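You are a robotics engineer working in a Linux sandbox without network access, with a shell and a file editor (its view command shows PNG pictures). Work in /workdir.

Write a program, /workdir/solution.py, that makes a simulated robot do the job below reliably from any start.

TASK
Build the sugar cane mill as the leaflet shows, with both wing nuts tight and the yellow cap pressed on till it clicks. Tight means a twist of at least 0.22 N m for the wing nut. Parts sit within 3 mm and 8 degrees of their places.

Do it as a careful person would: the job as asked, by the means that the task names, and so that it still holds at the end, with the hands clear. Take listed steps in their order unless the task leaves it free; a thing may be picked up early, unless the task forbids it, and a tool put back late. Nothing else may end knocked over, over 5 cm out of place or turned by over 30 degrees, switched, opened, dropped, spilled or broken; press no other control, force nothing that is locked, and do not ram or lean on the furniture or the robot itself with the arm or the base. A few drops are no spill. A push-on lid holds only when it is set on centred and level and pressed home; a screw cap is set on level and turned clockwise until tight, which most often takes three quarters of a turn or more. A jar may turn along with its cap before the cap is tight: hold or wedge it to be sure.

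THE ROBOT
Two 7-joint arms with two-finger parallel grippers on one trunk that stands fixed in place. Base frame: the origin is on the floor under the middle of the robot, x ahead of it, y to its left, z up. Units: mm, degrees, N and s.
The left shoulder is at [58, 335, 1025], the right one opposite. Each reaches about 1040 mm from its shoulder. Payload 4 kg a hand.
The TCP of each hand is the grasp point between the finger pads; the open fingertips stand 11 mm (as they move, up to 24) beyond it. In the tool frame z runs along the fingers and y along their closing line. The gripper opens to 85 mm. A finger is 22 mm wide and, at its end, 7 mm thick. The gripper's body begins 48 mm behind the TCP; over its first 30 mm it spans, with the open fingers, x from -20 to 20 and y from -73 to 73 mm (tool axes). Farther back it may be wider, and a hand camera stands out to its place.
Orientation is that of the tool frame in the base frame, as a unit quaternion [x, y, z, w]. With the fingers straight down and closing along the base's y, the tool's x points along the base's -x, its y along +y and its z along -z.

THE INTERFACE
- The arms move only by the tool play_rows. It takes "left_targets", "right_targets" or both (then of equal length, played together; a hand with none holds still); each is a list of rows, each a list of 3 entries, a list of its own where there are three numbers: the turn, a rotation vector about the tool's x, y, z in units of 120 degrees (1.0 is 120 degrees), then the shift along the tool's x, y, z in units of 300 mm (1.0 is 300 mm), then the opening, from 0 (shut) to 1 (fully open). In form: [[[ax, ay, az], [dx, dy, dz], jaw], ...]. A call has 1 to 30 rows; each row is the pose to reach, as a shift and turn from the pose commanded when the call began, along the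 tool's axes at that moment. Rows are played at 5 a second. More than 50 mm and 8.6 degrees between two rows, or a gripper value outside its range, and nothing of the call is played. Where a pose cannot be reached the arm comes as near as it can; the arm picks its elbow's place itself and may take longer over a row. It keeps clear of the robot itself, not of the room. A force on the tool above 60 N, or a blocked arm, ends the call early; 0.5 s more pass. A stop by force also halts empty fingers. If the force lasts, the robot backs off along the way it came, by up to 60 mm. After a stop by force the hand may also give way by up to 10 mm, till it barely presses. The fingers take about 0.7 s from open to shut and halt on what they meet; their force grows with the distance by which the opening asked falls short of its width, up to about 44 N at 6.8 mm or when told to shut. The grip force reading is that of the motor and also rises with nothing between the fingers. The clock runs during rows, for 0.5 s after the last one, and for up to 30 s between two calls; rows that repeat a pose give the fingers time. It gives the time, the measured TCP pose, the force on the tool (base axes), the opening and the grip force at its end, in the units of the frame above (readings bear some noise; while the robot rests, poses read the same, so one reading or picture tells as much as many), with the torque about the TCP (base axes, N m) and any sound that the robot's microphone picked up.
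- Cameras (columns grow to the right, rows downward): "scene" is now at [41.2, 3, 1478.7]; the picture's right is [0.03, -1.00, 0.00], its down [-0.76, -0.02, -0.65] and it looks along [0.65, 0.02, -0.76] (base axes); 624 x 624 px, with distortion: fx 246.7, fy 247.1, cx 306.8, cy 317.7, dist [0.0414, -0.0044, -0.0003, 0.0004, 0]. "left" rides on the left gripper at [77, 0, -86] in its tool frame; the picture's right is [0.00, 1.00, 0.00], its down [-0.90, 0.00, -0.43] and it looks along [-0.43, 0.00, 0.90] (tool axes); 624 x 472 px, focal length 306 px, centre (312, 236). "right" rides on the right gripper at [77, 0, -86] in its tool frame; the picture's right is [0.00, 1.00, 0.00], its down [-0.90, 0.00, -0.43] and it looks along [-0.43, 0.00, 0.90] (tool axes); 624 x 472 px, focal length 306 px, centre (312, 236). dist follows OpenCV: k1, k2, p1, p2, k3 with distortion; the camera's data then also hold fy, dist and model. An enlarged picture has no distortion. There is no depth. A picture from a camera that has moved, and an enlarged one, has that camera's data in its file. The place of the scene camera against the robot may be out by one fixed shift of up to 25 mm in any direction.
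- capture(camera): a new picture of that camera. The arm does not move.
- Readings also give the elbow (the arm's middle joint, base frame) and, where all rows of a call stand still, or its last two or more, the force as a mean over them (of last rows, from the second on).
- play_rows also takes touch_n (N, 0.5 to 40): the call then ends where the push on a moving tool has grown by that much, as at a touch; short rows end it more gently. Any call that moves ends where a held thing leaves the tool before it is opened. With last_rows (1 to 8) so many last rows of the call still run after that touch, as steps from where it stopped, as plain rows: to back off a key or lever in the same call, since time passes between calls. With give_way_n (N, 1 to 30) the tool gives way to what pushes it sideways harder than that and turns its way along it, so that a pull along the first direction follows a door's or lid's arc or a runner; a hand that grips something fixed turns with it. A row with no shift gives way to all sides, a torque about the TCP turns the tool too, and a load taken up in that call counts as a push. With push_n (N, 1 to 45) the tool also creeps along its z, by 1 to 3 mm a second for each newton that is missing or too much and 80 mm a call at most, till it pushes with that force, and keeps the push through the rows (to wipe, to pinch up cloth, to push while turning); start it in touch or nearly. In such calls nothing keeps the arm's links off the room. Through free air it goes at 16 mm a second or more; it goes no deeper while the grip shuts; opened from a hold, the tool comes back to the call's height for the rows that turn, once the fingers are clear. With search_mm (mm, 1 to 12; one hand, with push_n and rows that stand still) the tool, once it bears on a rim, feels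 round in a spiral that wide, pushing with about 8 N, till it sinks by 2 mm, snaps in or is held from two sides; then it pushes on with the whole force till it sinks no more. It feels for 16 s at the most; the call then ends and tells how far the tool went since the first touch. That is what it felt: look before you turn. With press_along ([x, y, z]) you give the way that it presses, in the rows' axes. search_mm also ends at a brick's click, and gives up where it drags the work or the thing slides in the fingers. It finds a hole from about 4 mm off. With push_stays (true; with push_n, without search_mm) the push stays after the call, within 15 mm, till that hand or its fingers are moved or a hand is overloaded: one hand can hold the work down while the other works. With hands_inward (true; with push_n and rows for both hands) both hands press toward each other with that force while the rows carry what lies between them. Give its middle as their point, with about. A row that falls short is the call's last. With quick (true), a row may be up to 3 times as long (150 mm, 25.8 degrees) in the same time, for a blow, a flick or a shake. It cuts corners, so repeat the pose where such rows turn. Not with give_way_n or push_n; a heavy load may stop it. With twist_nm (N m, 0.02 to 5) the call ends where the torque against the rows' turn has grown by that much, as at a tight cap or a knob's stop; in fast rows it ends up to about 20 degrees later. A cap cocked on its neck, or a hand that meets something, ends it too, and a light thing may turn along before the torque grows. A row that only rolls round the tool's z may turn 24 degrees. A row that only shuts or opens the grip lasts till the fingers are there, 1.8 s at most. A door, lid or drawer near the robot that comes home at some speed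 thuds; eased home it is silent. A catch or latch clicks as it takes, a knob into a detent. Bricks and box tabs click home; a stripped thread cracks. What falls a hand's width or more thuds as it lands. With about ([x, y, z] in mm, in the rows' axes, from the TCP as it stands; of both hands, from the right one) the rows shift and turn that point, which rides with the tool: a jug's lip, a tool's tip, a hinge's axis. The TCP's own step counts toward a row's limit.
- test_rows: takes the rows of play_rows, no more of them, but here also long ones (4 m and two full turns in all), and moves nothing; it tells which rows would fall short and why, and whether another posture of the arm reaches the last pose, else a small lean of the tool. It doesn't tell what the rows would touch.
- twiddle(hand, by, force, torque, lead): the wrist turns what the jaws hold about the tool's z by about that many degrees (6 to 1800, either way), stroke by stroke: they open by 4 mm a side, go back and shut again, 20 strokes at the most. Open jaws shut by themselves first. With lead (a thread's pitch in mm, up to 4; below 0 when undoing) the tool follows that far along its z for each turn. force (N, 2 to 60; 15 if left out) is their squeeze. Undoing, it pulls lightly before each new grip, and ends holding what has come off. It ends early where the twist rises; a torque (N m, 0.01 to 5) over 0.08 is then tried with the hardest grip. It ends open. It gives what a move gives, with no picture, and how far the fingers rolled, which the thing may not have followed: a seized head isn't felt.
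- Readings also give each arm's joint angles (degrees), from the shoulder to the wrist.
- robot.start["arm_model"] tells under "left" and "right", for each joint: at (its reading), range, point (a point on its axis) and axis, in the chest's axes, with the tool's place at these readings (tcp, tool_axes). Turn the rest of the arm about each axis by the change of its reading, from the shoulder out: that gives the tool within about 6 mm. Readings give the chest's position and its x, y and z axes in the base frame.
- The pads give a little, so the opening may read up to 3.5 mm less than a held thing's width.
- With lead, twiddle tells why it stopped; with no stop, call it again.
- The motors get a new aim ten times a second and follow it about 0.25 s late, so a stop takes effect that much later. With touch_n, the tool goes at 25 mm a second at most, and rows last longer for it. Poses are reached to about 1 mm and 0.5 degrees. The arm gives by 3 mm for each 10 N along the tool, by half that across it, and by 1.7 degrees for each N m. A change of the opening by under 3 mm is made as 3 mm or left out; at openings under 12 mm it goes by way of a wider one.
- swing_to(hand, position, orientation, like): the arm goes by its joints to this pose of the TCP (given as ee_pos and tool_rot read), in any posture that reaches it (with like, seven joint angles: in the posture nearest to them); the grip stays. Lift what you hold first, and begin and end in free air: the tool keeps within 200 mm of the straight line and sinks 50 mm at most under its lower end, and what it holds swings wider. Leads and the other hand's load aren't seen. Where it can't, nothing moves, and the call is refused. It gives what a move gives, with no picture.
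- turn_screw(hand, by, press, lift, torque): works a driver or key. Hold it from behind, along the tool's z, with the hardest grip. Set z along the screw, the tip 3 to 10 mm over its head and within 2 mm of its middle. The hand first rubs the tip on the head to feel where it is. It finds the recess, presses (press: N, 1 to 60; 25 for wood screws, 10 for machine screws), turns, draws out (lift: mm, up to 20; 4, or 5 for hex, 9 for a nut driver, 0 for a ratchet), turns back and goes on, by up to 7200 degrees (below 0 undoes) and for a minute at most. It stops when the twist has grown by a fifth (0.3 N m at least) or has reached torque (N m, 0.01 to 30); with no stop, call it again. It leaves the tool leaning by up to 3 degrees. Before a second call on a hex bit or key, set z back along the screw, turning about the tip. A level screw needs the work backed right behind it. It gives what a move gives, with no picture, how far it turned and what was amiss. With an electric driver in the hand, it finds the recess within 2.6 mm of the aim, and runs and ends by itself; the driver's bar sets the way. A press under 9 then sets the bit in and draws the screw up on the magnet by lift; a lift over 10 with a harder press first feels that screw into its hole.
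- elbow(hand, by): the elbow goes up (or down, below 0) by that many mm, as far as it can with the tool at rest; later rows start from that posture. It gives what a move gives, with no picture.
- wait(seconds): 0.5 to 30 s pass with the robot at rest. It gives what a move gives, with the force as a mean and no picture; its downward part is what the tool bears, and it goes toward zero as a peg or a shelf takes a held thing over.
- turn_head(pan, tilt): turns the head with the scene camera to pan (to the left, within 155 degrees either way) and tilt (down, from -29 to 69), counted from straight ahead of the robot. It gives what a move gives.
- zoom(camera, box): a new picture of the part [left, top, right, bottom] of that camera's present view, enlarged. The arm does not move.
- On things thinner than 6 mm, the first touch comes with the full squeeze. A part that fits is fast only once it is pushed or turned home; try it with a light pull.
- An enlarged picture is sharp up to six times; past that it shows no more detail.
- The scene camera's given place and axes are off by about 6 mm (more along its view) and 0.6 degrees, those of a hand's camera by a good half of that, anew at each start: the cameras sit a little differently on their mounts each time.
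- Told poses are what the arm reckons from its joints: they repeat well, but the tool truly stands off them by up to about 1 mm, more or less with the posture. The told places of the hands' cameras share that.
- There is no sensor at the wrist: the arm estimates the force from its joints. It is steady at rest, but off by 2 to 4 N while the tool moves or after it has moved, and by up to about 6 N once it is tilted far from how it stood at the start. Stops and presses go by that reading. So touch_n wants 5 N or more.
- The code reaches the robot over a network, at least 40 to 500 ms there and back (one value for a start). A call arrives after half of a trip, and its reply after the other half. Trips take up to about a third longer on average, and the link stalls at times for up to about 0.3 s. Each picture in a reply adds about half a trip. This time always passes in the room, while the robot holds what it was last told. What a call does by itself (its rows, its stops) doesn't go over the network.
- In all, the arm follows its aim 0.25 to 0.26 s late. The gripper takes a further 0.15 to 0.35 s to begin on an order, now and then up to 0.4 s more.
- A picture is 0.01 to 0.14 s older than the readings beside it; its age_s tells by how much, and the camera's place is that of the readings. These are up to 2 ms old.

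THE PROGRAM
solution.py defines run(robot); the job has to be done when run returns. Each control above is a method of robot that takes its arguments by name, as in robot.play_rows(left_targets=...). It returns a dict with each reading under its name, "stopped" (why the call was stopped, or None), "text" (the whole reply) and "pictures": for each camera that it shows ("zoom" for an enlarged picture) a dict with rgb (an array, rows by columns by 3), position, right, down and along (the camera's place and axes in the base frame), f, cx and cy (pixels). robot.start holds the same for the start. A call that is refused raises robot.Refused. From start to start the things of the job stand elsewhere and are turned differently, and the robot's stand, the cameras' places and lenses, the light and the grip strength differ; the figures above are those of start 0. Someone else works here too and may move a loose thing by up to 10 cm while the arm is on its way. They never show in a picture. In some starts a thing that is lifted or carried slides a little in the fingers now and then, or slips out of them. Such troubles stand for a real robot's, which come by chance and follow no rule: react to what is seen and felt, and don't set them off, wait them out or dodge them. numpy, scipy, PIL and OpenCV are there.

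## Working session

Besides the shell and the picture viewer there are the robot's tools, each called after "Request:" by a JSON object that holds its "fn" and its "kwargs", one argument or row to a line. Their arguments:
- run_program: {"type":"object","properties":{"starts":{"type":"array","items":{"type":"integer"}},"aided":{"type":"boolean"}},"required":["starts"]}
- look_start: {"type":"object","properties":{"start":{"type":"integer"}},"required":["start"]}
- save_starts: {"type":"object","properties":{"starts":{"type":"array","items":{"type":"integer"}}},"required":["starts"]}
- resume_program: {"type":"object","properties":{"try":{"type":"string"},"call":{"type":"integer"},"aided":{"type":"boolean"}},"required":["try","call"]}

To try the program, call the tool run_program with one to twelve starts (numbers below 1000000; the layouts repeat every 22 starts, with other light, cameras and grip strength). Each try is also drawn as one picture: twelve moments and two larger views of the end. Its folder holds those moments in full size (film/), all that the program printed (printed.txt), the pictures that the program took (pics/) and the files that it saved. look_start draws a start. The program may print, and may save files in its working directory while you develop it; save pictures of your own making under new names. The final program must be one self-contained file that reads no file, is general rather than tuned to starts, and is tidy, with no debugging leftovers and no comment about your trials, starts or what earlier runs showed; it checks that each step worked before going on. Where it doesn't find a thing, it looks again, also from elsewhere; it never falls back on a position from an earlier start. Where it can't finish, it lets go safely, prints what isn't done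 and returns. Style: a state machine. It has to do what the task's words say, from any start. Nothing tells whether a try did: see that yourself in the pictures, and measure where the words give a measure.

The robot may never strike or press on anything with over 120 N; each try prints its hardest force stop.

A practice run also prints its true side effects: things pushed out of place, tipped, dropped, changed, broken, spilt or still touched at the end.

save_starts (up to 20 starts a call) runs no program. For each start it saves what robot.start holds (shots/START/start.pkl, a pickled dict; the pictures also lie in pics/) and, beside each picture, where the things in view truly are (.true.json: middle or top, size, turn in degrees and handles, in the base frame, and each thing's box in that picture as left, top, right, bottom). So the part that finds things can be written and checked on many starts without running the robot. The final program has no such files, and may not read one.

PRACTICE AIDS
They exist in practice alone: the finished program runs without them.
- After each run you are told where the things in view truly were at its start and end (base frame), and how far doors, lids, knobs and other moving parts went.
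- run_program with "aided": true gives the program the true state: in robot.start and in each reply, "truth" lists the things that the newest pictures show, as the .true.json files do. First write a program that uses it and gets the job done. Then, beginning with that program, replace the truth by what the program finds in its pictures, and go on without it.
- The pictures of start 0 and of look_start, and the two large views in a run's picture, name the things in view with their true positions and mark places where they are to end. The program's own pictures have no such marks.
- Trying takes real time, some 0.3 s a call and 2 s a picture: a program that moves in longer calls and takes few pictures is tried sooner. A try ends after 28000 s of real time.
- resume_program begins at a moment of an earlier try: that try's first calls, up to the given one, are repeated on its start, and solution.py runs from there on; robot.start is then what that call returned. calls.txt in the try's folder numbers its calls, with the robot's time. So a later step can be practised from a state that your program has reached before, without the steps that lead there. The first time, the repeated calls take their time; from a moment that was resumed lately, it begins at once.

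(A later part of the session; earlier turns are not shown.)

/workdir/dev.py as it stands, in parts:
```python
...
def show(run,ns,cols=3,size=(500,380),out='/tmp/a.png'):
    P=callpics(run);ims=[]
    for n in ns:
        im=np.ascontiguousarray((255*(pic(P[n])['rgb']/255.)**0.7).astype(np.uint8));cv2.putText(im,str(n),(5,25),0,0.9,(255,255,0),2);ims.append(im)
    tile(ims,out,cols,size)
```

```bash
cd /workdir && sed -n 1,300p src/h_job.py
```

```text
# ------------------------------------------------------------------ finding things

class Scout:
    """Moves the arms through free air, and looks for the mill and its parts."""

    def __init__(self, robot):
        self.readings = dict(robot.start)
        self.arms = [Arm(robot, side, self.readings) for side in ("left", "right")]
        self.head = Head(self.arms, self.readings)
        self.bench, self.homes = None, {}

    def make_room(self, arm):
        for other in self.arms:
            if other is not arm and not other.parked:
                self.park(other)

    def park(self, arm):
        self.travel(arm, self.homes[arm])
        arm.parked = True

    def travel(self, arm, goal, opening=None):
        """Takes an empty hand up, across and down."""
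        skin = hand_skin(round(max(arm.opening, opening or 0)))
        for roaming in (105, 30, 0):
            if stops := route(arm, self.bench.relief(roaming=roaming), skin, arm.pose, goal):
                arm.run(eased(arm.pose, stops[0], 36))
                arm.run(paced(stops, 40) + eased(stops[-1], goal, 36), opening)
                return arm.raise_elbow()
        raise Trouble(f"the {arm.side} arm has no free way")

    def view_of(self, target, distance, slant=0, side=0):
        """A hand's picture of a spot, taken from `slant` degrees off the vertical and `side` degrees round."""
        relief, choices = self.bench.relief(roaming=30), []
        for arm, heading, tilt in itertools.product(self.arms, range(-90, 91, 30), range(-10, 61, 10)):
            tool = hand_pose((0, 0, 0), yaw_of(self.bench.mill) + heading, tilt)
            camera = tool @ CAMERA_MOUNT
            sight = camera[:3, :3] @ unit(np.array([0, -0.27, 1]))
            tool = pose(target - distance * sight - camera[:3, 3]) @ tool
            cost = ((np.degrees(np.arccos(-sight[2])) - slant) / 15) ** 2 + ((heading - side) / 40) ** 2
            cost += arm.strain(tool) + 0.5 * arm.parked
            if np.isfinite(cost) and relief.rise(tool, hand_skin(85)) < -15:
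                choices.append((cost, arm, tool))
        for _, arm, tool in sorted(choices, key=lambda choice: choice[0])[:6]:
            if route(arm, relief, hand_skin(85), arm.pose, tool):
                self.make_room(arm)
                self.travel(arm, tool, FULL_OPENING)
                return arm.look()
        return None

    def spot_base(self):
        """The rough pose of the green base in the scene camera's picture."""
        for pan, tilt in ((None, None), (0, 50), (40, 45), (-40, 45), (80, 45), (-80, 45)):
            if pan is not None:
                self.head.face(pan, tilt)
            view = self.head.frame
            ground = view.ground(view.pixels, USUAL_DECK - DECK)
            near = np.abs(np.hypot(ground[..., 0], ground[..., 1]) - 700) < 300
            maps = {colour: values * near for colour, values in colour_maps(view, near & (ground[..., 0] > 100)).items()}
            guesses = [guess for pixel, _ in blobs(view, maps["green"], USUAL_DECK, 4000)[:4]
                       for guess in match(view, maps, BASE, np.eye(4), pixel, USUAL_DECK, 90)]
            score, place = max(guesses, key=lambda guess: guess[0], default=(0.0, None))
            if score > 0.45:
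                facing = abs(wrap(yaw_of(place) - bearing(place[:3, 3]))) < 90
                return place if facing else slide(view, maps, BASE, spun(BASE, place, 180), 30)[1]
        raise Trouble("the mill's base is not in sight")

    def fit_base(self, view, reach, spread):
        maps = self.bench.maps(view, [])
        guesses = [slide(view, maps, BASE, spun(BASE, self.bench.mill, angle), reach) for angle in range(-8, 9, 2)]
        guesses.sort(key=lambda guess: -guess[0])
        return max((locate([view], BASE.shape, place, spread) for _, place in guesses[:3]), key=lambda fit: fit.score)

    def home_for(self, arm):
        """A tool pose that is out of the way of the other arm and of the scene camera."""
        relief, wanted = self.bench.relief(roaming=30), 45 * arm.sign + yaw_of(self.bench.mill)
        for off in sorted(range(-90, 91, 10), key=abs):
            tool = hand_pose(arm.shoulder + apply(turn("z", wanted + off), [400, 0, -20]), wanted + off)
            if all(relief.rise(shift(*xy) @ tool, hand_skin(85)) < -30 for xy in circle(45, 8)):
                return tool
        raise Trouble(f"the {arm.side} arm has no room to stand by")

    def stand_by(self):
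        """Swings the arms home, and finds how their cameras sit."""
        for arm in self.arms:
            self.homes[arm] = self.home_for(arm)
            arm.swing(self.homes[arm])
            arm.calibrate()
            arm.parked = True

    def halves(self):
        return [self.head.look(apply(self.bench.mill, corners(-200, 300, y - 295, y + 295, -DECK, -DECK))) for y in (-295, 295)]

    def survey(self):
        """Finds the base, the leaflet and the parts, and the scene camera's true place."""
        bench = self.bench = Bench(self.spot_base())
        behind = Shape(1.0)
        behind.block(corners(150, 480, -420, 420, 0, 240))
        bench.fixtures = [(behind, bench.mill)]
        self.stand_by()
        self.head.face(bearing(bench.mill[:3, 3]), 50)
        far = self.head.look(apply(bench.mill, corners(-130, 130, -200, 200, -DECK, 100)))
        rough = self.fit_base(far, 40, [8, 8, 8, 0.6, 0.6, 2])
        if rough.score < 0.5:
            raise Trouble("the scene camera does not show the base clearly")
        bench.mill = pose([*rough.pose[:2, 3], USUAL_DECK]) @ turn("z", yaw_of(rough.pose))
        back = self.head.look(apply(bench.mill, corners(170, 400, -380, 380, -DECK, 230)))
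        views = self.halves()
        for side in (0, 40, -40):
            near = self.view_of(bench.mill[:3, 3], 340, side=side)
            if near and (fit := self.fit_base(near, 55, [8, 8, 5, 0.3, 0.3, 2])).score > 0.6:
                break
        else:
            raise Trouble("the hands' cameras do not show the base clearly")
        bench.mill = pose(fit.pose[:3, 3]) @ turn("z", yaw_of(fit.pose))
        seen = locate([far], BASE.shape, pose(rough.pose[:3, 3], bench.mill[:3, :3]), [10, 10, 10, 0.5, 0.5, 0.5]).pose
        self.head.mount = inv(far.told) @ bench.mill @ inv(seen) @ far.told
        for view in views + [back]:
            view.pose = view.told @ self.head.mount
        fits = [locate([back], LEAFLET.shape, bench.mill @ shift(x, y, -DECK), [45, 45, 1, 0.2, 0.2, 20])
                for x in (205, 265) for y in range(-240, 241, 80)]
        leaflet = max(fits, key=lambda fit: fit.score)
        if leaflet.score > 0.65:
            bench.fixtures = [(LEAFLET.shape, leaflet.pose)]
        for view in views + [near]:
            bench.scan(view)

    def views(self, last_seen):
        """Pictures of the bench, one after the other: from near the last sighting, from the head, then from all over."""
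        mill = self.bench.mill
        for distance, slant in ((300, 0), (400, 25)) if last_seen is not None else ():
            yield self.view_of(np.r_[last_seen[:2], self.bench.level], distance, slant)
        if last_seen is not None:
            self.make_room(None)
            yield from self.halves()
        spots = [apply(mill, [x, y, -DECK]) for x, y in ((120, 0), (30, 380), (-130, 0), (30, -380), (220, 300), (220, -300))]
        for slant, side in ((10, 0), (30, 0), (25, 70), (25, -70)):
            for spot in spots:
                yield self.view_of(spot, 400, slant, side)

    def search(self, kinds, last_seen=None):
        """Looks round until none of these kinds is missing any more."""
        views = self.views(last_seen)
        while set(kinds) & set(self.bench.missing()):
            view = next(views, False)
            if view is False:
                return
            if view:
                self.bench.scan(view)


# ------------------------------------------------------------------ the job

class Misheld(Trouble):
    """The part cannot be mounted as it sits in the fingers."""


class Blocked(Trouble):
    """The part has met a rim on its way in."""


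class Job:
    """A state machine: each state does one thing, checks it, and names the next state."""

    def __init__(self, robot):
        self.scout = Scout(robot)
        self.open_seats, self.faults = leaflet_seats(), []
        self.bench = self.planner = self.plan = self.inspected = self.last_seen = None
        self.arm = self.thing = self.held = self.socket = self.target = None
        self.setbacks, self.rounds, self.idle_twists = 0, 0, []

    def run(self):
        state = self.survey
        while state:
            try:
                state = state()
            except Trouble as trouble:
                state = self.setback(trouble, state)
        for seat in self.open_seats:
            print(f"Not done: step {int(seat.step)}, the {seat.kind.name} is not mounted.")
        for fault in self.faults:
            print(f"Not done: {fault}.")

    def setback(self, trouble, state):
        """Chooses the state that deals with a step that did not work."""
        self.setbacks += 1
        self.inspected = None
        if state == self.finish:
            return None
        if state == self.survey or self.setbacks > 10:
            self.faults.append(str(trouble))
            return self.finish
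        if state in (self.screw, self.tighten) or state == self.regrip and not isinstance(trouble, Dropped):
            return self.regrip
        if isinstance(trouble, Dropped) or self.held is not None and self.arm.opening < self.plan.pick.grip.width - 8:
            return self.lose
        if isinstance(trouble, Blocked) and self.setbacks % 4:
            return self.carry
        return self.choose if self.held is None else self.put_aside

    # Small moves.

    @property
    def aim(self):
        """The tool's pose that puts the held part on its target."""
        return self.target @ inv(self.held)

    @property
    def height(self):
        """How far the held part is above its target."""
        return (self.arm.measured @ self.held)[2, 3] - self.target[2, 3]

    @property
    def clicked(self):
        sounds = self.arm.sounds
        return max(sounds.rfind("snap"), sounds.rfind("click")) > sounds.rfind("pop")

    def rise(self, by):
        """Straight up, or as nearly so as the arm reaches."""
        for share in (1.0, 0.7, 0.4):
            if np.isfinite(self.arm.strain(goal := shift(z=share * by) @ self.arm.pose)):
                break
        self.arm.glide(goal)

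    def go_to(self, height):
        self.arm.glide(shift(z=height) @ self.aim, step=24)

    def lower(self, height, force=9.0):
        """Lowers the held part to that height, or until it meets something; tells the height reached."""
        self.arm.feel(shift(z=height) @ self.aim, force)
        return self.height

    def let_go(self, opening):
        self.held = None
        self.arm.jaws(opening)

    def carry_to(self, tool):
        """Takes the held part to above that tool pose, clear of everything."""
        skin = np.r_[hand_skin(round(self.arm.opening)), apply(self.held, self.thing.kind.skin)]
        stops = route(self.arm, self.bench.relief(self.thing), skin, self.arm.pose, tool)
        if not stops:
            raise Trouble(f"the {self.thing.kind.name} has no free way")
        self.arm.run(eased(self.arm.pose, stops[0], 27) + paced(stops, 32))
        self.arm.raise_elbow()

    # Measuring.

    def measure_held(self):
        """Finds how the part sits in the fingers now."""
        arm, kind, others = self.arm, self.thing.kind, self.bench.bodies(self.thing)
        points = apply(arm.pose @ self.held, kind.hull.points)
        view = arm.look(np.r_[points + 8, points - 8])
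        grip = view.tool @ shift(z=fingertip(arm.opening) - self.plan.pick.grip.depth)
        best = Fit(None, 0.0, 0)
        for spread in ([4, 1, 3, 2, 4, 6], [14, 2, 14, 8, 35, 15]):
            fit = locate([view], kind.shape, view.tool @ self.held, spread, grip, others)
            best = fit if fit.score > best.score + 0.04 else best
            if best.score > 0.72:
                break
        if best.score < 0.58:
            raise Misheld(f"the {kind.name} is not clearly seen in the fingers")
        if kind is GEAR:
            best = max((refine([view], kind.shape, best.pose @ turn("z", spin), np.full(6, 0.5), None, others)
                        for spin in (0, 30, -30)), key=lambda fit: fit.score)
        self.held = inv(view.tool) @ best.pose
        self.thing.pose = arm.pose @ self.held

    def stand_off(self):
        """A tool pose beside the seat from which the camera looks past the held part at the seat."""
        arm, seat = self.arm, self.plan.seat
        site, relief = self.bench.site(seat), self.bench.relief(self.thing)
        above = shift(z=seat.entry + 16) @ self.aim
        local = site.edges_from(apply(inv(self.bench.mill @ seat.pose) @ above, CAMERA_MOUNT[:3, 3]))[0]
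        points = apply(self.bench.mill @ seat.pose, local)
        weights = 1 / (1 + (np.hypot(local[:, 0], local[:, 1]) / (0.5 * seat.span)) ** 2)

        def worth(tool):
            arm.frame.pose = tool @ CAMERA_MOUNT
            hand = [(finger_shape(round(arm.opening)), tool), (PALM, tool), (seat.kind.shape, tool @ self.held)]
            seen = arm.frame.shows(arm.frame.project(points)) & arm.frame.unhidden(points, hand)
            return (np.average(seen, weights=weights) - 0.02 * arm.strain(tool) - 0.002 * apart(tool, above)[0]
                    - 0.004 * max(relief.rise(tool, self.plan.skin) + 16, 0))

        return max([above] + [shift(*xy) @ above for xy in np.r_[circle(30, 8), circle(50, 8)]], key=worth)

    def measure_seat(self):
        """The seat's pose as this arm's camera sees it; on a shaft, it is turned as the shaft's square is."""
        seat = self.plan.seat
        site, place = self.bench.site(seat), self.bench.mill @ seat.pose
        view = self.arm.look(apply(place, np.r_[site.points, corners(-25, 25, -25, 25, -10, seat.entry + 5)]))
        square = yaw_of(inv(place) @ self.bench.part_at(seat.y, *ROLLERS).pose) if seat.keyed else 0
        swing = 45 if seat.keyed else 10 if seat.kind is CAP else 0.6 if seat.kind is BEAM else 0
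        fit = locate([view], site, place, [4.5, 4.5, 3.5, 0, 0, swing], None, [thing.body for thing in self.bench.loose()])
        if fit.score > 0.5 and fit.count > 40:
            error = fit.pose[2, 3] - place[2, 3]
            self.arm.correct(error)
            place = shift(z=-error) @ fit.pose
        return place @ turn("z", square)
```

```bash
cd /workdir && sed -n 301,600p src/h_job.py; cat dev.py
```

```text
    def choose_spin(self):
        """Chooses how the held part is to be turned in its socket, so that the hand can follow."""
        arm, seat = self.arm, self.plan.seat
        period = 90 if seat.keyed else seat.period
        as_held = yaw_of(inv(self.socket) @ self.plan.put.tool @ self.held)
        fitting = round(as_held / period) * period
        relief = self.bench.relief(self.thing)
        for spin in [fitting] * (period >= 90) + [as_held] * (period < 90 or seat.kind in ROLLERS):
            self.target = self.socket @ turn("z", spin)
            if (np.isfinite(arm.strain(self.aim) + arm.strain(shift(z=seat.entry + 8) @ self.aim))
                    and relief.rise(self.aim, hand_skin(self.plan.put.opening), 1) < 1.5):
                return
        raise Misheld(f"the {seat.kind.name} has shifted too far in the fingers")

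    def measure_middle_gear(self):
        middle = self.bench.part_at(0, GEAR)
        view = self.arm.look(apply(middle.pose, 1.3 * GEAR.hull.points))
        fit = locate([view], GEAR.shape, middle.pose, [4, 4, 0, 0, 0, 15], None, self.bench.bodies(middle))
        if fit.score > 0.55:
            middle.pose = middle.pose @ turn("z", yaw_of(inv(middle.pose) @ fit.pose))

    def measure_placed(self, place, spin):
        """The released part's pose against that place, whose turn is known within `spin`; None if it is not seen there."""
        kind, others = self.thing.kind, self.bench.bodies(self.thing)
        points = apply(place, kind.hull.points)
        view, best = self.arm.look(np.r_[points + 12, points - 12]), Fit(None, 0.0, 0)
        for spread in ([2, 2, 0, 0, 0, spin], [3, 3, 9, 4, 4, spin]):
            fit = locate([view], kind.shape, place, spread, None, others)
            best = fit if fit.score > best.score + 0.06 else best
        return inv(place) @ best.pose if best.score > 0.55 else None

    # The states.

    def survey(self):
        self.scout.survey()
        self.bench = self.scout.bench
        self.planner = Planner(self.scout.arms, self.bench)
        self.scout.search(PARTS + (HOLDER,))
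        return self.choose

    def choose(self):
        """Plans the next move of the leaflet's present step."""
        if not self.open_seats:
            return self.finish
        seats = [seat for seat in self.open_seats if seat.step == self.open_seats[0].step]
        kinds = {seat.kind for seat in seats}
        self.scout.search(kinds, self.last_seen)
        self.last_seen = None
        self.plan = self.planner.plan([thing for thing in self.bench.loose() if thing.kind in kinds], seats)
        if not self.plan:
            self.faults.append(f"no {seats[0].kind.name} was found where a hand can take it")
            return self.finish
        self.arm, self.thing = self.plan.arm, self.plan.thing
        return self.grasp if self.plan.at_hand and self.thing is self.inspected else self.approach

    def approach(self):
        """Goes above the part and looks whether it is still there, and how it lies."""
        self.rounds += 1
        if self.rounds > 25:
            raise Trouble(f"the {self.thing.kind.name} could not be got at")
        self.scout.make_room(self.arm)
        self.scout.travel(self.arm, self.plan.hover, min(self.plan.pick.opening + 24, FULL_OPENING))
        view, self.last_seen = self.arm.look(), self.thing.middle
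        self.bench.scan(view)
        self.inspected = self.bench.inspect(view, self.thing) if self.thing in self.bench.things else None
        if not self.inspected and self.thing in self.bench.things:
            self.bench.things.remove(self.thing)
        return self.choose

    def grasp(self):
        arm, pick, self.inspected = self.arm, self.plan.pick, None
        arm.glide(self.plan.hover, opening=pick.opening)
        if arm.feel(pick.tool, 8.0, step=5.0) and arm.pose[2, 3] > pick.tool[2, 3] + 2.5:
            self.rise(HOVER)
            raise Trouble(f"the fingers met something above the {self.thing.kind.name}")
        arm.jaws(0)
        if not -5 < arm.opening - pick.grip.width < 2.5:
            arm.jaws(pick.opening)
            self.rise(HOVER)
            raise Trouble(f"the fingers did not get hold of the {self.thing.kind.name}")
        self.held, self.target, arm.sounds = self.plan.held, self.plan.goal, ""
        out = self.planner.way_out(self.thing)
        if out[:3, 3].any():
            arm.glide(shift(z=1.5) @ out @ arm.pose, step=12)
        return self.carry if self.plan.seat else self.set_down

    def put_aside(self):
        """Finds a free place for a part that cannot be mounted as it is held."""
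        self.rise(30)
        self.thing.pose = self.arm.pose @ self.held
        self.target = self.planner.refuge(self.arm, self.thing, self.held)
        if self.target is None:
            raise Trouble(f"there is no place to put the {self.thing.kind.name} down")
        return self.set_down

    def set_down(self):
        arm, opening, held = self.arm, round(self.arm.opening) + 13, self.held
        self.carry_to(self.aim)
        try:
            self.measure_held()
        except Misheld:
            pass
        if not np.isfinite(arm.strain(self.aim)) or self.bench.relief(self.thing).rise(self.aim, hand_skin(opening), 2) > 1:
            self.held = held
        self.go_to(max(self.height, 20))
        self.go_to(20)
        self.lower(-12, 7.0)
        self.thing.pose = self.target
        self.let_go(opening)
        self.rise(HOVER)
        return self.choose

    def carry(self):
        """Takes the part to beside its seat, and measures both."""
        seat = self.plan.seat
        self.carry_to(self.stand_off())
        self.measure_held()
        self.socket = self.measure_seat()
        if seat.kind is GEAR and seat.y:
            self.measure_middle_gear()
        self.choose_spin()
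        return self.insert

    def insert(self):
        """Brings the part over its seat, looks whether it has slid meanwhile, and lowers it in."""
        seat = self.plan.seat
        self.carry_to(shift(z=seat.entry) @ self.aim)
        self.go_to(seat.entry + 8)
        self.measure_held()
        self.choose_spin()
        self.go_to(seat.entry + 4)
        if seat.keyed:
            self.mesh()
        height = self.lower(-4)
        if seat.kind is NUT and height < seat.entry + 1.5:
            self.thing.pose, self.held, self.idle_twists = self.arm.pose @ self.held, None, []
            return self.screw
        if height > (5.0 if seat.kind in (BUSH, CAP) else 2.5):
            raise Blocked(f"the {seat.kind.name} does not go into its place")
        return self.release

    def mesh(self):
        """Sets a gear or the crank on its square, and turns it as the leaflet shows or into mesh with the middle gear."""
        seat, mill = self.plan.seat, self.bench.mill
        engaged = 13.5 if seat.y else 4.0
        if self.lower(engaged) > engaged + 2:
            raise Blocked(f"the {seat.kind.name} does not go on its shaft")
        spin = yaw_of(inv(mill @ seat.pose) @ self.target)
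        angle = wrap(-spin - yaw_of(inv(mill) @ self.bench.part_at(0, GEAR).pose), 30) if seat.y else wrap(-spin, seat.period)
        start, rows = self.arm.pose, int(abs(angle) / 4) + 1
        if abs(angle) > 1:
            self.arm.play([swivel(start, self.target[:3, 3], angle * (k + 1) / rows) for k in range(rows)])
            self.target = self.target @ turn("z", angle)

    def turn_nut(self, angles, sink=0.0, **options):
        """Turns the gripped nut clockwise by these angles, following its thread down."""
        arm, axis, start = self.arm, self.target[:3, 3], self.arm.pose
        reply = arm.play([shift(z=-sink - PITCH * angle / 360) @ swivel(start, axis, -angle) for angle in angles], **options)
        self.thing.pose = arm.pose @ inv(start) @ self.thing.pose
        return reply

    def screw(self):
        """Gives the nut a stroke, as far as the wrist goes or until it resists."""
        arm = self.arm
        room = arm.heading(arm.pose) - bearing(self.target[:3, 3] - arm.shoulder) + 103
        resists = room > 6 and self.turn_nut(np.arange(6, room, 6), 0.0 if self.idle_twists else 1.2, twist_nm=0.5)["stopped"]
        return self.tighten if resists and self.idle_twists else self.regrip

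    def regrip(self):
        """Lets go, looks whether the nut sits on its stud, swings back and takes it again between its wings."""
        arm, axis = self.arm, self.target[:3, 3]
        arm.jaws(54)
        self.idle_twists.append(arm.read("ft_torque")[2])
        if len(self.idle_twists) > 22:
            raise Trouble("the wing nut does not get tight")
        on_stud = pose([*axis[:2], max(self.thing.pose[2, 3], axis[2])]) @ turn("z", yaw_of(self.thing.pose))
        off = self.measure_placed(on_stud, 45)
        if off is None or np.hypot(*off[:2, 3]) > 3 or lean_of(off) > 8:
            raise Dropped("the wing nut is not on its stud")
        wound = bearing(axis - arm.shoulder) + 60
        start = arm.pose
        goal = hand_pose(axis + (fingertip(18) + 3.5) * UP, wound + wrap(yaw_of(on_stud @ off) - wound, 180))
        arm.run(paced([arm.blend(start, goal, share) for share in np.linspace(0, 1, 9)], 48))
        arm.jaws(0)
        self.thing.pose = on_stud @ turn("z", yaw_of(off))
        if abs(arm.opening - 18) > 2:
            raise Trouble("the fingers did not get hold of the wing nut")
        return self.screw

    def tighten(self):
        """Turns on in small steps, and reads the twist at rest, where it is more exact than in a stroke."""
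        twists = []
        for _ in range(9):
            self.turn_nut([1.5, 3.0])
            twists.append(self.arm.read("ft_torque")[2] - np.mean(self.idle_twists))
            if len(twists) > 1 and np.mean(twists[-2:]) > 0.42:
                return self.release
            if len(twists) > 4 and max(twists[-2:]) < 0.2:
                break
        return self.screw

    def release(self):
        if self.held is not None:
            self.thing.pose = self.arm.pose @ self.held
        self.target = self.target @ turn("z", yaw_of(inv(self.target) @ self.thing.pose))
        proud = self.plan.seat.kind is BUSH and self.height > 1.5
        self.let_go(self.plan.put.opening)
        self.rise(HOVER)
        return self.press_home if proud or self.plan.seat.kind is CAP else self.check

    def press_home(self):
        """Presses on the part with the fingertips; the cap has to click."""
        arm, kind = self.arm, self.plan.seat.kind
        hover, opening = arm.pose, 16 * (kind is BUSH)
        tips = apply(hover, hand_skin(opening))
        lowest = np.average(tips, 0, np.exp(2 * (tips[:, 2].min() - tips[:, 2])))
        touch = pose(apply(self.target, kind.height * UP) - lowest) @ hover
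        arm.glide(shift(z=12) @ touch, opening=opening)
        for _ in range(3):
            arm.feel(shift(z=-8) @ touch, 8.0)
            arm.play([shift(z=-4) @ arm.pose])
            arm.feel(shift(z=-36) @ arm.pose, 40.0, step=1.3)
            arm.glide(shift(z=12) @ touch)
            if kind is not CAP or self.clicked:
                break
        arm.glide(hover, opening=self.plan.put.opening)
        if kind is CAP and not self.clicked:
            raise Trouble("the cap has not clicked")
        return self.check

    def check(self):
        """Looks whether the part sits in its seat."""
        seat, thing = self.plan.seat, self.thing
        off = self.measure_placed(self.target, 35 if seat.kind is NUT else 7)
        if off is None:
            raise Dropped(f"the {seat.kind.name} is not seen in its place")
        if np.linalg.norm(off[:3, 3]) > 2.8 or lean_of(off) > 5:
            thing.pose = self.target @ off
            raise Trouble(f"the {seat.kind.name} does not sit in its place")
        place = self.bench.mill @ seat.pose
        thing.seat, thing.pose = seat, place @ turn("z", yaw_of(inv(place) @ self.target @ off))
        if seat.keyed:
            shaft = self.bench.part_at(seat.y, *ROLLERS)
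            shaft.pose = pose(shaft.pose[:3, 3], thing.pose[:3, :3])
        self.open_seats.remove(seat)
        self.setbacks = self.rounds = 0
        return self.choose

    def lose(self):
        """The part has slipped out: it is forgotten, so that it will be looked for."""
        self.last_seen = self.arm.pose[:3, 3]
        self.bench.things.remove(self.thing)
        self.let_go(self.plan.pick.opening)
        return self.choose

    def finish(self):
        """Lets go of whatever is held, and takes the hands away."""
        if self.held is not None:
            self.let_go(round(self.arm.opening) + 13)
        if self.planner:
            self.scout.make_room(None)


def run(robot):
    Job(robot).run()
import json,pickle,glob,os,sys
import numpy as np, cv2
np.set_printoptions(precision=2,suppress=True,linewidth=170)
def load(*names):
    g=sys._getframe(1).f_globals
    for n in names: exec(compile(open(f'/workdir/src/{n}.py').read(),f'/workdir/src/{n}.py','exec'),g)
def pic(path):
    path=path.replace('.png','')
    d=json.load(open(path+'.json')); d['rgb']=cv2.imread(path+'.png')[...,::-1].copy(); return d
def overlay(view,items,k=2,others=(),crop=None):
    im=cv2.resize(view.rgb,None,fx=k,fy=k,interpolation=cv2.INTER_CUBIC)
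    im=(255*(im/255.)**0.7).astype(np.uint8)
    allp=[]
    for n,(shape,place) in enumerate(items):
        p,t=view.edges(shape,place,others,most=99999)
        uv=(view.project(p@place[:3,:3].T+place[:3,3])+0.5)*k-0.5
        allp.append(uv)
        for u,v in uv: cv2.circle(im,(int(round(u*16)),int(round(v*16))),16,[(0,255,255),(255,0,255),(255,255,0),(255,128,0)][n%4],-1,cv2.LINE_AA,4)
    if crop is not None and len(np.vstack(allp)):
        a=np.vstack(allp);lo=np.maximum(a.min(0)-crop,0).astype(int);hi=(a.max(0)+crop).astype(int);im=im[lo[1]:hi[1],lo[0]:hi[0]]
    return im
def tile(ims,out,cols,size=None):
    if size: ims=[cv2.resize(i,None,fx=min(size[0]/i.shape[1],size[1]/i.shape[0]),fy=min(size[0]/i.shape[1],size[1]/i.shape[0]),interpolation=cv2.INTER_AREA) for i in ims]
    w=max(i.shape[1] for i in ims);h=max(i.shape[0] for i in ims);rows=(len(ims)+cols-1)//cols
    S=np.zeros((h*rows,w*cols,3),np.uint8)
    for k,i in enumerate(ims): S[(k//cols)*h:(k//cols)*h+i.shape[0],(k%cols)*w:(k%cols)*w+i.shape[1]]=i
    cv2.imwrite(out,S[...,::-1])
def callpics(run):
    d=glob.glob(f'/workdir/runs/{run}*')[0]
    calls=[int(l.split()[0]) for l in open(d+'/calls.txt') if l.split()[-1] in('zoom','capture')]
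    fs=sorted((f for f in glob.glob(d+'/pics/*.png') if not os.path.basename(f).startswith('000')),key=lambda f:int(os.path.basename(f).split('_')[0]))
    return dict(zip(calls[len(calls)-len(fs):],fs))
def show(run,ns,cols=3,size=(500,380),out='/tmp/a.png'):
    P=callpics(run);ims=[]
    for n in ns:
        im=np.ascontiguousarray((255*(pic(P[n])['rgb']/255.)**0.7).astype(np.uint8));cv2.putText(im,str(n),(5,25),0,0.9,(255,255,0),2);ims.append(im)
    tile(ims,out,cols,size)
```

```bash
cd /workdir && ls runs | tail -12; for k in 2 9; do echo == $k; grep -n "setback\|plan \|SURVEY\|missing \[.\+\]" runs/020_start$k/log.txt | cut -c1-190 | tail -22; done
```

```text
016_start3
017_start3
018_start3
019_start3
020_start0
020_start1
020_start2
020_start4
020_start5
020_start7
020_start8
020_start9
== 2
1:   0    0.0 SURVEY 
10:  15   38.1    missing ['bush', 'long roller', 'short roller', 'cane guide', 'wing nut', 'holder'] cpu18.8
16:  15   38.1   plan bush [469.1 -50.  730.3] lean0 left w 30 tilt 0 roll 0 open 46 cost0.0 seat [  0.   0. -10.] cpu1.6
29:  18   73.6   plan bush [468.7 -51.  730.3] lean0 left w 30 tilt 0 roll 0 open 46 cost-2.0 seat [  0.   0. -10.] cpu1.3
60:  38  118.5   plan bush [767.1 141.1 730.3] lean0 left w 30 tilt 10 roll 0 open 46 cost0.2 seat [  0. -54. -10.] cpu0.6
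75:  41  126.1   plan bush [767.8 141.  730.3] lean0 left w 30 tilt 10 roll 0 open 46 cost-1.8 seat [  0. -54. -10.] cpu0.6
106:  61  171.9   plan bush [ 794.5 -325.2  730.3] lean0 right w 30 tilt 10 roll 0 open 46 cost0.7 seat [  0.  54. -10.] cpu0.2
122:  66  186.7   plan bush [ 793.5 -326.3  730.3] lean0 right w 30 tilt 10 roll 0 open 46 cost-1.8 seat [  0.  54. -10.] cpu0.2
146:  80  219.0   plan short roller [735.3  40.3 782.8] lean0 right w 14 tilt 20 roll 0 open 30 cost0.6 seat [ 0.  54.  -6.6] cpu0.9
155:  83  226.0   plan short roller [734.7  40.2 782.8] lean0 right w 14 tilt 20 roll 0 open 30 cost-1.4 seat [ 0.  54.  -6.6] cpu0.8
179:  97  255.6   plan short roller [806.5 468.7 782.8] lean0 left w 14 tilt 20 roll 0 open 30 cost1.0 seat [  0.  -54.   -6.6] cpu0.4
190: 102  269.6   plan short roller [807.6 469.1 782.8] lean0 left w 14 tilt 20 roll 0 open 30 cost-1.5 seat [  0.  -54.   -6.6] cpu0.4
== 9
107:  61  147.4   plan bush [787.7 111.2 731.2] lean0 left w 30 tilt 20 roll 0 open 46 cost1.2 seat [  0.  54. -10.] cpu0.2
124:  66  161.3   plan bush [788.6 112.1 731.2] lean0 left w 30 tilt 20 roll 0 open 46 cost-1.3 seat [  0.  54. -10.] cpu0.2
148:  80  187.8   plan short roller [487.9 483.3 783.7] lean0 left w 14 tilt 0 roll 0 open 30 cost0.0 seat [ 0.  54.  -6.6] cpu0.9
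159:  83  195.4   plan short roller [489.  486.1 783.7] lean0 left w 14 tilt 0 roll 0 open 30 cost-2.0 seat [ 0.  54.  -6.6] cpu0.9
185:  97  221.3   plan long roller [743.3 263.4 797.8] lean0 left w 14 tilt 10 roll 0 open 30 cost0.1 seat [ 0.   0.  -6.6] cpu0.4
194: 100  227.1   plan long roller [744.1 264.6 797.8] lean0 left w 14 tilt 10 roll 0 open 30 cost-1.9 seat [ 0.   0.  -6.6] cpu0.4
211: 111  249.1   setback the long roller does not go into its place 
224: 119  261.7   setback the long roller does not go into its place 
237: 127  274.5   setback the long roller does not go into its place 
250: 135  287.4   setback the long roller does not go into its place 
265: 144  305.7   plan long roller [577.4 397.8 804.3] lean0 left w 14 tilt 10 roll 0 open 30 cost-0.4 seat [ 0.   0.  -6.6] cpu0.4
270: 147  309.7    missing ['holder'] cpu2.1
280: 147  309.7   plan long roller [578.2 399.8 804.3] lean0 left w 14 tilt 10 roll 0 open 30 cost-0.8 seat [ 0.   0.  -6.6] cpu0.4
299: 158  337.8   setback the long roller does not go into its place 
321: 169  354.3   plan short roller [667.1 215.3 783.7] lean0 left w 14 tilt 10 roll 0 open 30 cost0.2 seat [  0.  -54.   -6.6] cpu0.2
326: 172  359.4    missing ['holder'] cpu1.7
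335: 172  359.4   plan short roller [666.9 216.9 783.7] lean0 left w 14 tilt 10 roll 0 open 30 cost-1.8 seat [  0.  -54.   -6.6] cpu0.2
359: 186  387.1   plan cane guide [565.6 191.2 760.7] lean0 left w 64 tilt 0 roll 0 open 80 cost0.6 seat [-41.  27.   0.] cpu0.2
368: 189  394.1   plan cane guide [565.3 187.5 760.7] lean0 left w 64 tilt 0 roll 0 open 80 cost-1.4 seat [-41.  27.   0.] cpu0.1
392: 203  420.2   plan top beam [493.3   0.8 729.7] lean0 left w 42 tilt 10 roll 0 open 58 cost0.4 seat [ 0.  0. 80.] cpu0.2
397: 206  426.9    missing ['top beam'] cpu3.1
403: 209  435.7   plan top beam [492.9   1.5 729.7] lean0 left w 42 tilt 10 roll 0 open 58 cost0.4 seat [ 0.  0. 80.] cpu2.3
```

```bash
cd /workdir && cat p1.py s7.py; ls shots | tr '\n' ' '; ls runs/020_start9 runs/020_start9/film
```

```text
from sv import *
load('f_bench','g_plan')
import time
def layout(k):
    s=pickle.load(open(f'shots/{k}/start.pkl','rb'));truth={}
    for f in glob.glob(f'shots/{k}/pics/*.true.json'):
        for t in json.load(open(f))['things']: truth[(t['name'],tuple(t['centre']))]=t
    v=View(s['pictures']['scene']);g=v.ground(v.pixels,740);r=np.hypot(g[...,0],g[...,1]);near=(r<1000)&(r>400)&(g[...,0]>100)
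    cal=pickle.load(open('cal.pkl','rb'));c=[m for d,(m,_) in cal.items() if d.endswith(f'start{k}')]
    if c: b=c[0]
    else:
        maps={c:m*near for c,m in colour_maps(v,near).items()}
        b=max([m for p,a in blobs(v,maps['green'],760,4000)[:4] for m in match(v,maps,BASE,np.eye(4),p,760,90)],key=lambda r:r[0])[1]
        if abs(wrap(yaw_of(b)-bearing(b[:3,3])))>90: b=slide(v,maps,BASE,spun(BASE,b,180),30)[1]
        # remove the camera's shift by the gears
        gs=[t['centre'] for t in truth.values() if 'gear' in t['name']];bl=[v.ground(p,728) for p,a in blobs(v,maps['red'],728,800)]
        off=[min((np.array(q)-x for x in bl),key=np.linalg.norm) for q in gs];off=np.median([o for o in off if np.linalg.norm(o)<50],0)
        b=shift(640,round((b[1,3]+off[1]+10)/50)*50-10,760.5)@turn('z',45*round(yaw_of(b)/45))
    B=Bench(shift(*b[:2,3],760.5)@turn('z',yaw_of(b)));B.fixtures=[(LEAFLET.shape,B.mill@shift(235,0,-DECK))]
    for d,l in pickle.load(open('leaf.pkl','rb')).items():
        if d.endswith(f'start{k}'): B.fixtures=[(LEAFLET.shape,shift(z=-3.7)@l)]
    for t in truth.values():
        kd,p=true_pose(t);B.things.append(Thing(kd,p))
    if HOLDER in B.missing():
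        g=B.loose(GUIDE)[0].pose;B.things.append(Thing(HOLDER,shift(*g[:2,3],720)@turn('z',wrap(yaw_of(g)-yaw_of(b),180)+yaw_of(b)-90)@shift(-110)))
    return B,[Arm(None,h,s) for h in('left','right')]
if __name__=='__main__':
  for k in map(int,sys.argv[1:]):
    t0=time.time();B,arms=layout(k);P=Planner(arms,B);seats=leaflet_seats();out=[]
    while seats:
        now=[s for s in seats if s.step==seats[0].step];th=[t for t in B.loose() if t.kind in[s.kind for s in now]]
        p=P.plan(th,now)
        if p and not p.seat: out.append(f'[{p.arm.side[0]}{p.pick.tilt},{p.pick.grip.width} ({p.cost:.0f})->{apply(inv(B.mill),p.goal[:3,3])[:2].round()}]');p.thing.pose=p.goal;continue
        if p: out.append(f"{p.thing.kind.name.split()[-1][:3]}:{p.arm.side[0]}{p.pick.tilt}{'r%d'%p.pick.roll if p.pick.roll else ''}"+(f'({p.cost:.0f})' if p.cost>4 else ''));t,s=p.thing,p.seat
        else:
            s=now[0];t=([t for t in th if t.kind is s.kind]or[Thing(s.kind,np.eye(4))])[0];out.append(f'FAIL-{s.kind.name}{t.middle.round() if t in th else "?"}p{len(P.picks(t))}')
            if t not in B.things: B.things.append(t)
        t.seat=s;t.pose=B.mill@s.pose;seats.remove(s)
    print(k,B.mill[:2,3].round(),' '.join(out),round(time.time()-t0))
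from sv import *
load('f_bench')
import time
L=pickle.load(open('leaf.pkl','rb'))
def report(B,T):
    out=[];used=set()
    for t in B.things:
        i=min(range(len(T)),key=lambda i:np.linalg.norm(apply(T[i][1],T[i][0].middle)-t.middle));k,p=T[i];e=np.linalg.norm(apply(p,k.middle)-t.middle)
        a=abs(wrap(yaw_of(t.pose)-yaw_of(p),k.period)) if k.period and p[2,2]>0.9 else 0
        if t.kind is HOLDER and not any(k is HOLDER for k,p in T): continue
        if k is not t.kind or e>4 or abs(lean_of(p)-lean_of(t.pose))%180>5 or a>6: out.append(f'{t.kind.name}/{k.name} {e:.0f}mm lean{lean_of(t.pose):.0f} yaw{a:.0f}')
    return out,[k.name for k in B.missing()]
for d in RUNS[int(sys.argv[1]):int(sys.argv[2])]:
    vs,mill,tr=calibrated(d);B=Bench(shift(*mill[:3,3])@turn('z',yaw_of(mill)));B.fixtures=[(LEAFLET.shape,shift(z=-3.7)@L[d])]
    T=[true_pose(t) for t in tr];print(d)
    for v in (vs[3],vs[4],vs[6],vs[5],vs[7]):
        t=time.time();B.scan(v);print('  ',v.tag,len(B.things),*report(B,T),round(time.time()-t,1))
0 1 10 11 12 13 14 15 16 17 18 19 2 3 4 5 6 7 8 9 runs/020_start9:
calls.txt
film
film.png
fits.pkl
log.txt
pics
printed.txt
solution.py
states.pkl

runs/020_start9/film:
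00_0s.png
01_23s.png
02_77s.png
03_96s.png
04_118s.png
05_139s.png
06_182s.png
07_221s.png
08_262s.png
09_317s.png
10_394s.png
11_454s.png
```

```bash
cd /workdir && tail -32 runs/020_start9/log.txt | cut -d'|' -f1 | cut -c1-170; cat sv.py; cat > /tmp/x.py <<'E'
from dev import *
show('020_start9',[206,209],2,(700,530))
E
PYTHONPATH=. python /tmp/x.py
```

```text
 199  415.2       l play_ 1  [599.2  16.5 831.5] w64.0 F [-0.7 -0.7  0.5] Tz-0.06     
 199  415.2   lower -4 
 200  417.2       l play_ 5 {'touch_n': np.float64(9.0)} [598.5  16.4 819.5] w64.0 F [-0.3  0.4  1.7] Tz-0.11 stopped in row 5 (left hand): TOUCH    
 200  417.2    -> 1.8
 200  417.2 RELEASE 
 201  418.5       l play_ 1  [599.5  16.5 819.4] w74.0 F [-0.4  0.1  0.9] Tz-0.12     
 202  420.2       l play_ 5  [599.3  16.7 875.2] w74.0 F [ 0.2 -1.1 -0.8] Tz-0.20     
 202  420.2 CHECK 
 203  420.2     fit cane guide 0.71 266 [-1.3 -0.8  0.   0.   0.   0. ]
 203  420.2     fit cane guide 0.79 264 [-0.6 -0.6  1.   0.1 -0.1 -0.1]
 203  420.2 CHOOSE 
 203  420.2   plan top beam [493.3   0.8 729.7] lean0 left w 42 tilt 10 roll 0 open 58 cost0.4 seat [ 0.  0. 80.] cpu0.2
 203  420.2 APPROACH 
 204  422.4       l play_ 1  [599.2  16.6 874.4] w74.0 F [ 0.1 -1.1 -0.8] Tz-0.20     
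 205  426.9       l play_ 19  [493.4   2.6 798.5] w82.0 F [ 0.3 -0.2 -0.5] Tz-0.09     
 206  426.9   scan 
 206  426.9    missing ['top beam'] cpu3.1
 206  426.9 CHOOSE 
 207  431.2       l play_ 1  [493.4   2.6 798.7] w82.0 F [ 0.3 -0.2 -0.5] Tz-0.10     
 208  435.7       l play_ 19  [433.8   0.8 920.1] w84.8 F [ 0.6 -0.7 -1.3] Tz-0.11     
 209  435.7   scan 
 209  435.7    missing [] cpu2.1
 209  435.7   plan top beam [492.9   1.5 729.7] lean0 left w 42 tilt 10 roll 0 open 58 cost0.4 seat [ 0.  0. 80.] cpu2.3
 209  435.7 APPROACH 
 210  439.1       l play_ 1  [433.8   0.9 920. ] w84.8 F [ 0.6 -0.7 -1.3] Tz-0.10     
 211  443.6       l play_ 19  [492.8   3.4 798.8] w82.0 F [-0.4  0.7  1.8] Tz-0.02     
 212  443.6   scan 
 212  443.6    missing [] cpu3.2
 212  443.6 CHOOSE 
 212  443.6 FINISH 
 213  448.1       l play_ 1  [492.8   3.5 798.7] w82.0 F [-0.4  0.7  1.7] Tz-0.03     
 214  453.8       l play_ 25  [ 348.   605.7 1002.8] w82.0 F [ 0.7 -0.2 -1.1] Tz-0.14     
from dev import *
load('a_geom','b_models','c_vision','d_colour','e_motion')
RUNS=sorted(glob.glob('runs/00[78]_start*'))
def survey(d):
    saved,mill,mounts=pickle.load(open(d+'/log.pkl','rb'))
    pics=[pic(f) for f in sorted(glob.glob(d+'/pics/*.png'))]
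    out=[]
    for tag,told,ps,tool,rd in saved:
        p=min(pics,key=lambda p:np.abs(View.__new__(View) and np.r_[p['position'],np.array(p['along'])*300]-np.r_[told[:3,3],told[:3,2]*300]).max()+1e3*p.get('used',0)+1e3*(p is pics[2]))
        p['used']=1;v=View(p,inv(told)@ps);v.tool=tool;v.tag=tag;v.truth=rd.get('truth')
        if tool is not None: v.blockers=[(finger_shape(85),tool),(PALM,tool)]
        else:
            rd=dict(rd,pictures={'left':pics[0],'right':pics[0]});v.blockers=[b for h in('left','right') for b in Arm(None,h,rd).bodies()]
        out.append(v)
    return out,mill
if __name__=='__main__':
    ims=[]
    for d in RUNS[:3]:
        vs,mill=survey(d);ims+=[v.rgb for v in vs[1:]];print(d,[v.tag for v in vs])
    tile(ims,'v/s.png',7,(280,280))
    print(vs[-1].truth if not isinstance(vs[-1].truth,list) else vs[-1].truth[:2])
def calibrated(d):
    vs,_=survey(d);mill,mount=pickle.load(open('cal.pkl','rb'))[d]
    for v in vs:
        if v.tool is None: v.pose=v.told@mount
    k=int(d.split('start')[1]);truth={}
    for f in glob.glob(f'shots/{k}/pics/*.true.json'):
        for t in json.load(open(f))['things']: truth[(t['name'],tuple(t['centre']))]=t
    return vs,mill,list(truth.values())
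def ortho(v,mill,x0,x1,y0,y1,z,res):
    X,Y=np.meshgrid(np.arange(x1,x0,-res),np.arange(y1,y0,-res),indexing='ij')
    uv=v.project(apply(mill,np.stack([X,Y,np.full(X.shape,z)],-1))).astype(np.float32)
    return cv2.remap(v.rgb,uv,None,cv2.INTER_CUBIC)
NAMES={'brass bush':'BUSH','short roller':'SHORT_ROLLER','long drive roller':'LONG_ROLLER','red gear wheel':'GEAR','cane guide':'GUIDE','top beam':'BEAM','mill crank':'CRANK','wing nut':'NUT','yellow shaft cap':'CAP','wooden roller holder':'HOLDER'}
def true_pose(t):
    k=globals()[NAMES[t['name']]]
    return k,pose(t['centre'])@turn('z',t['yaw'])@turn('y',t['tilt'])@pose(-k.middle)Traceback (most recent call last):
  File "/tmp/x.py", line 1, in <module>
    from dev import *
  File "/workdir/dev.py", line 2, in <module>
    import numpy as np, cv2
ModuleNotFoundError: No module named 'cv2'
```

View /tmp/a.png

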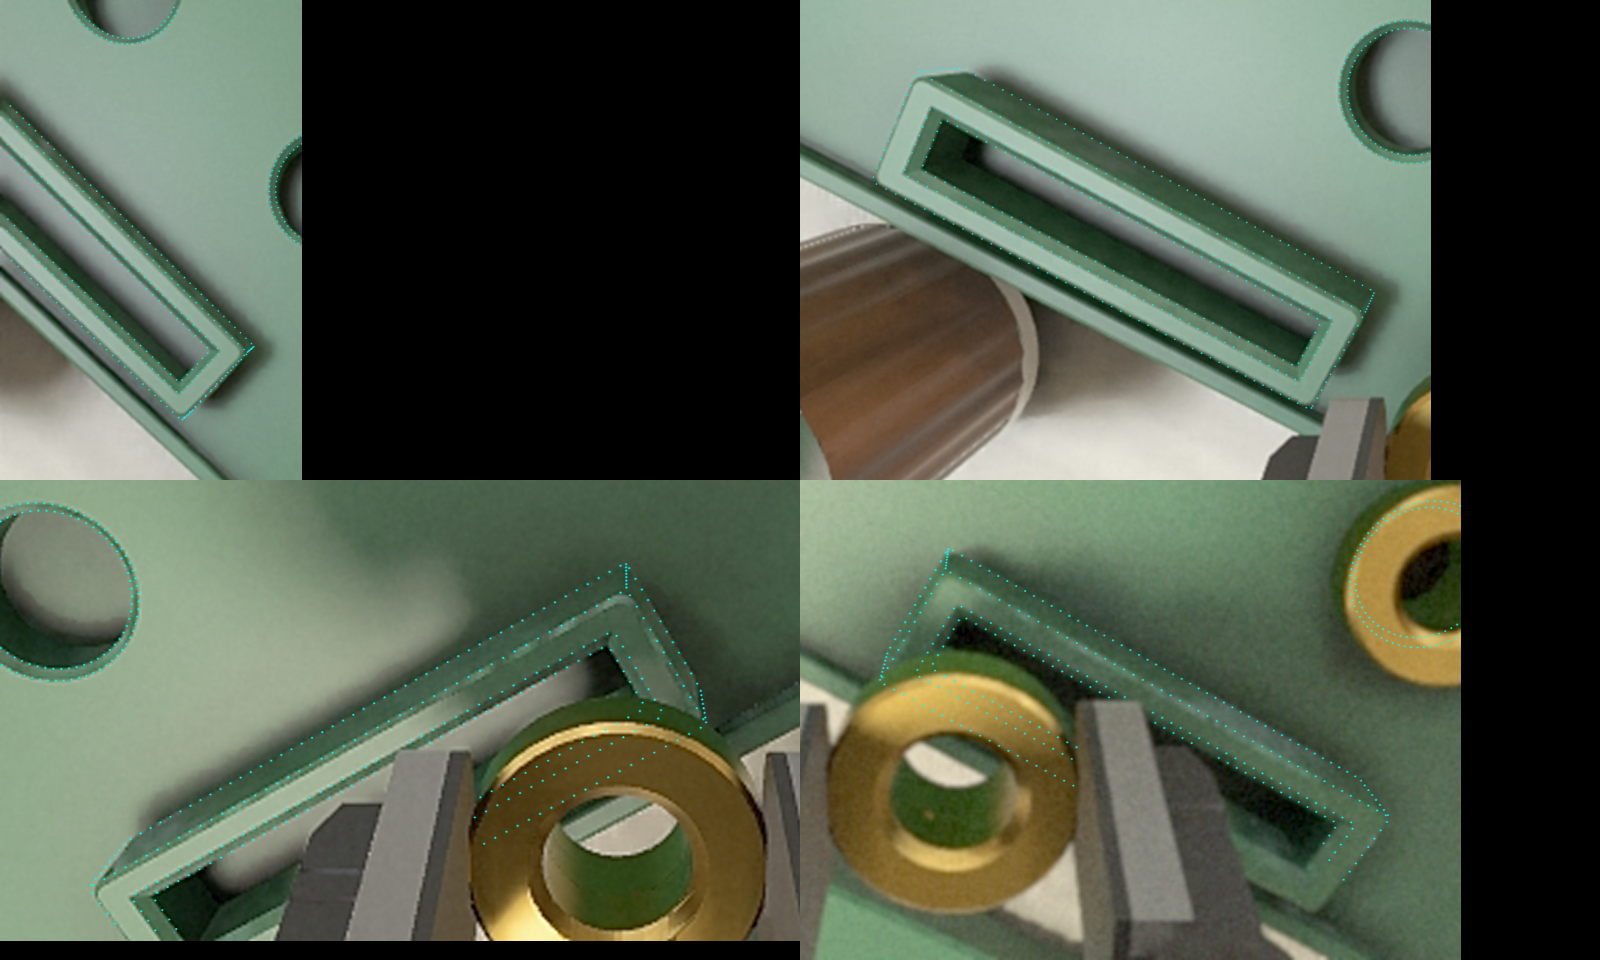

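```bash
cd /workdir && python -c "
from dev import *
show('020_start9',[206,209,212],3,(520,400))"
```

```text
(no output)
```

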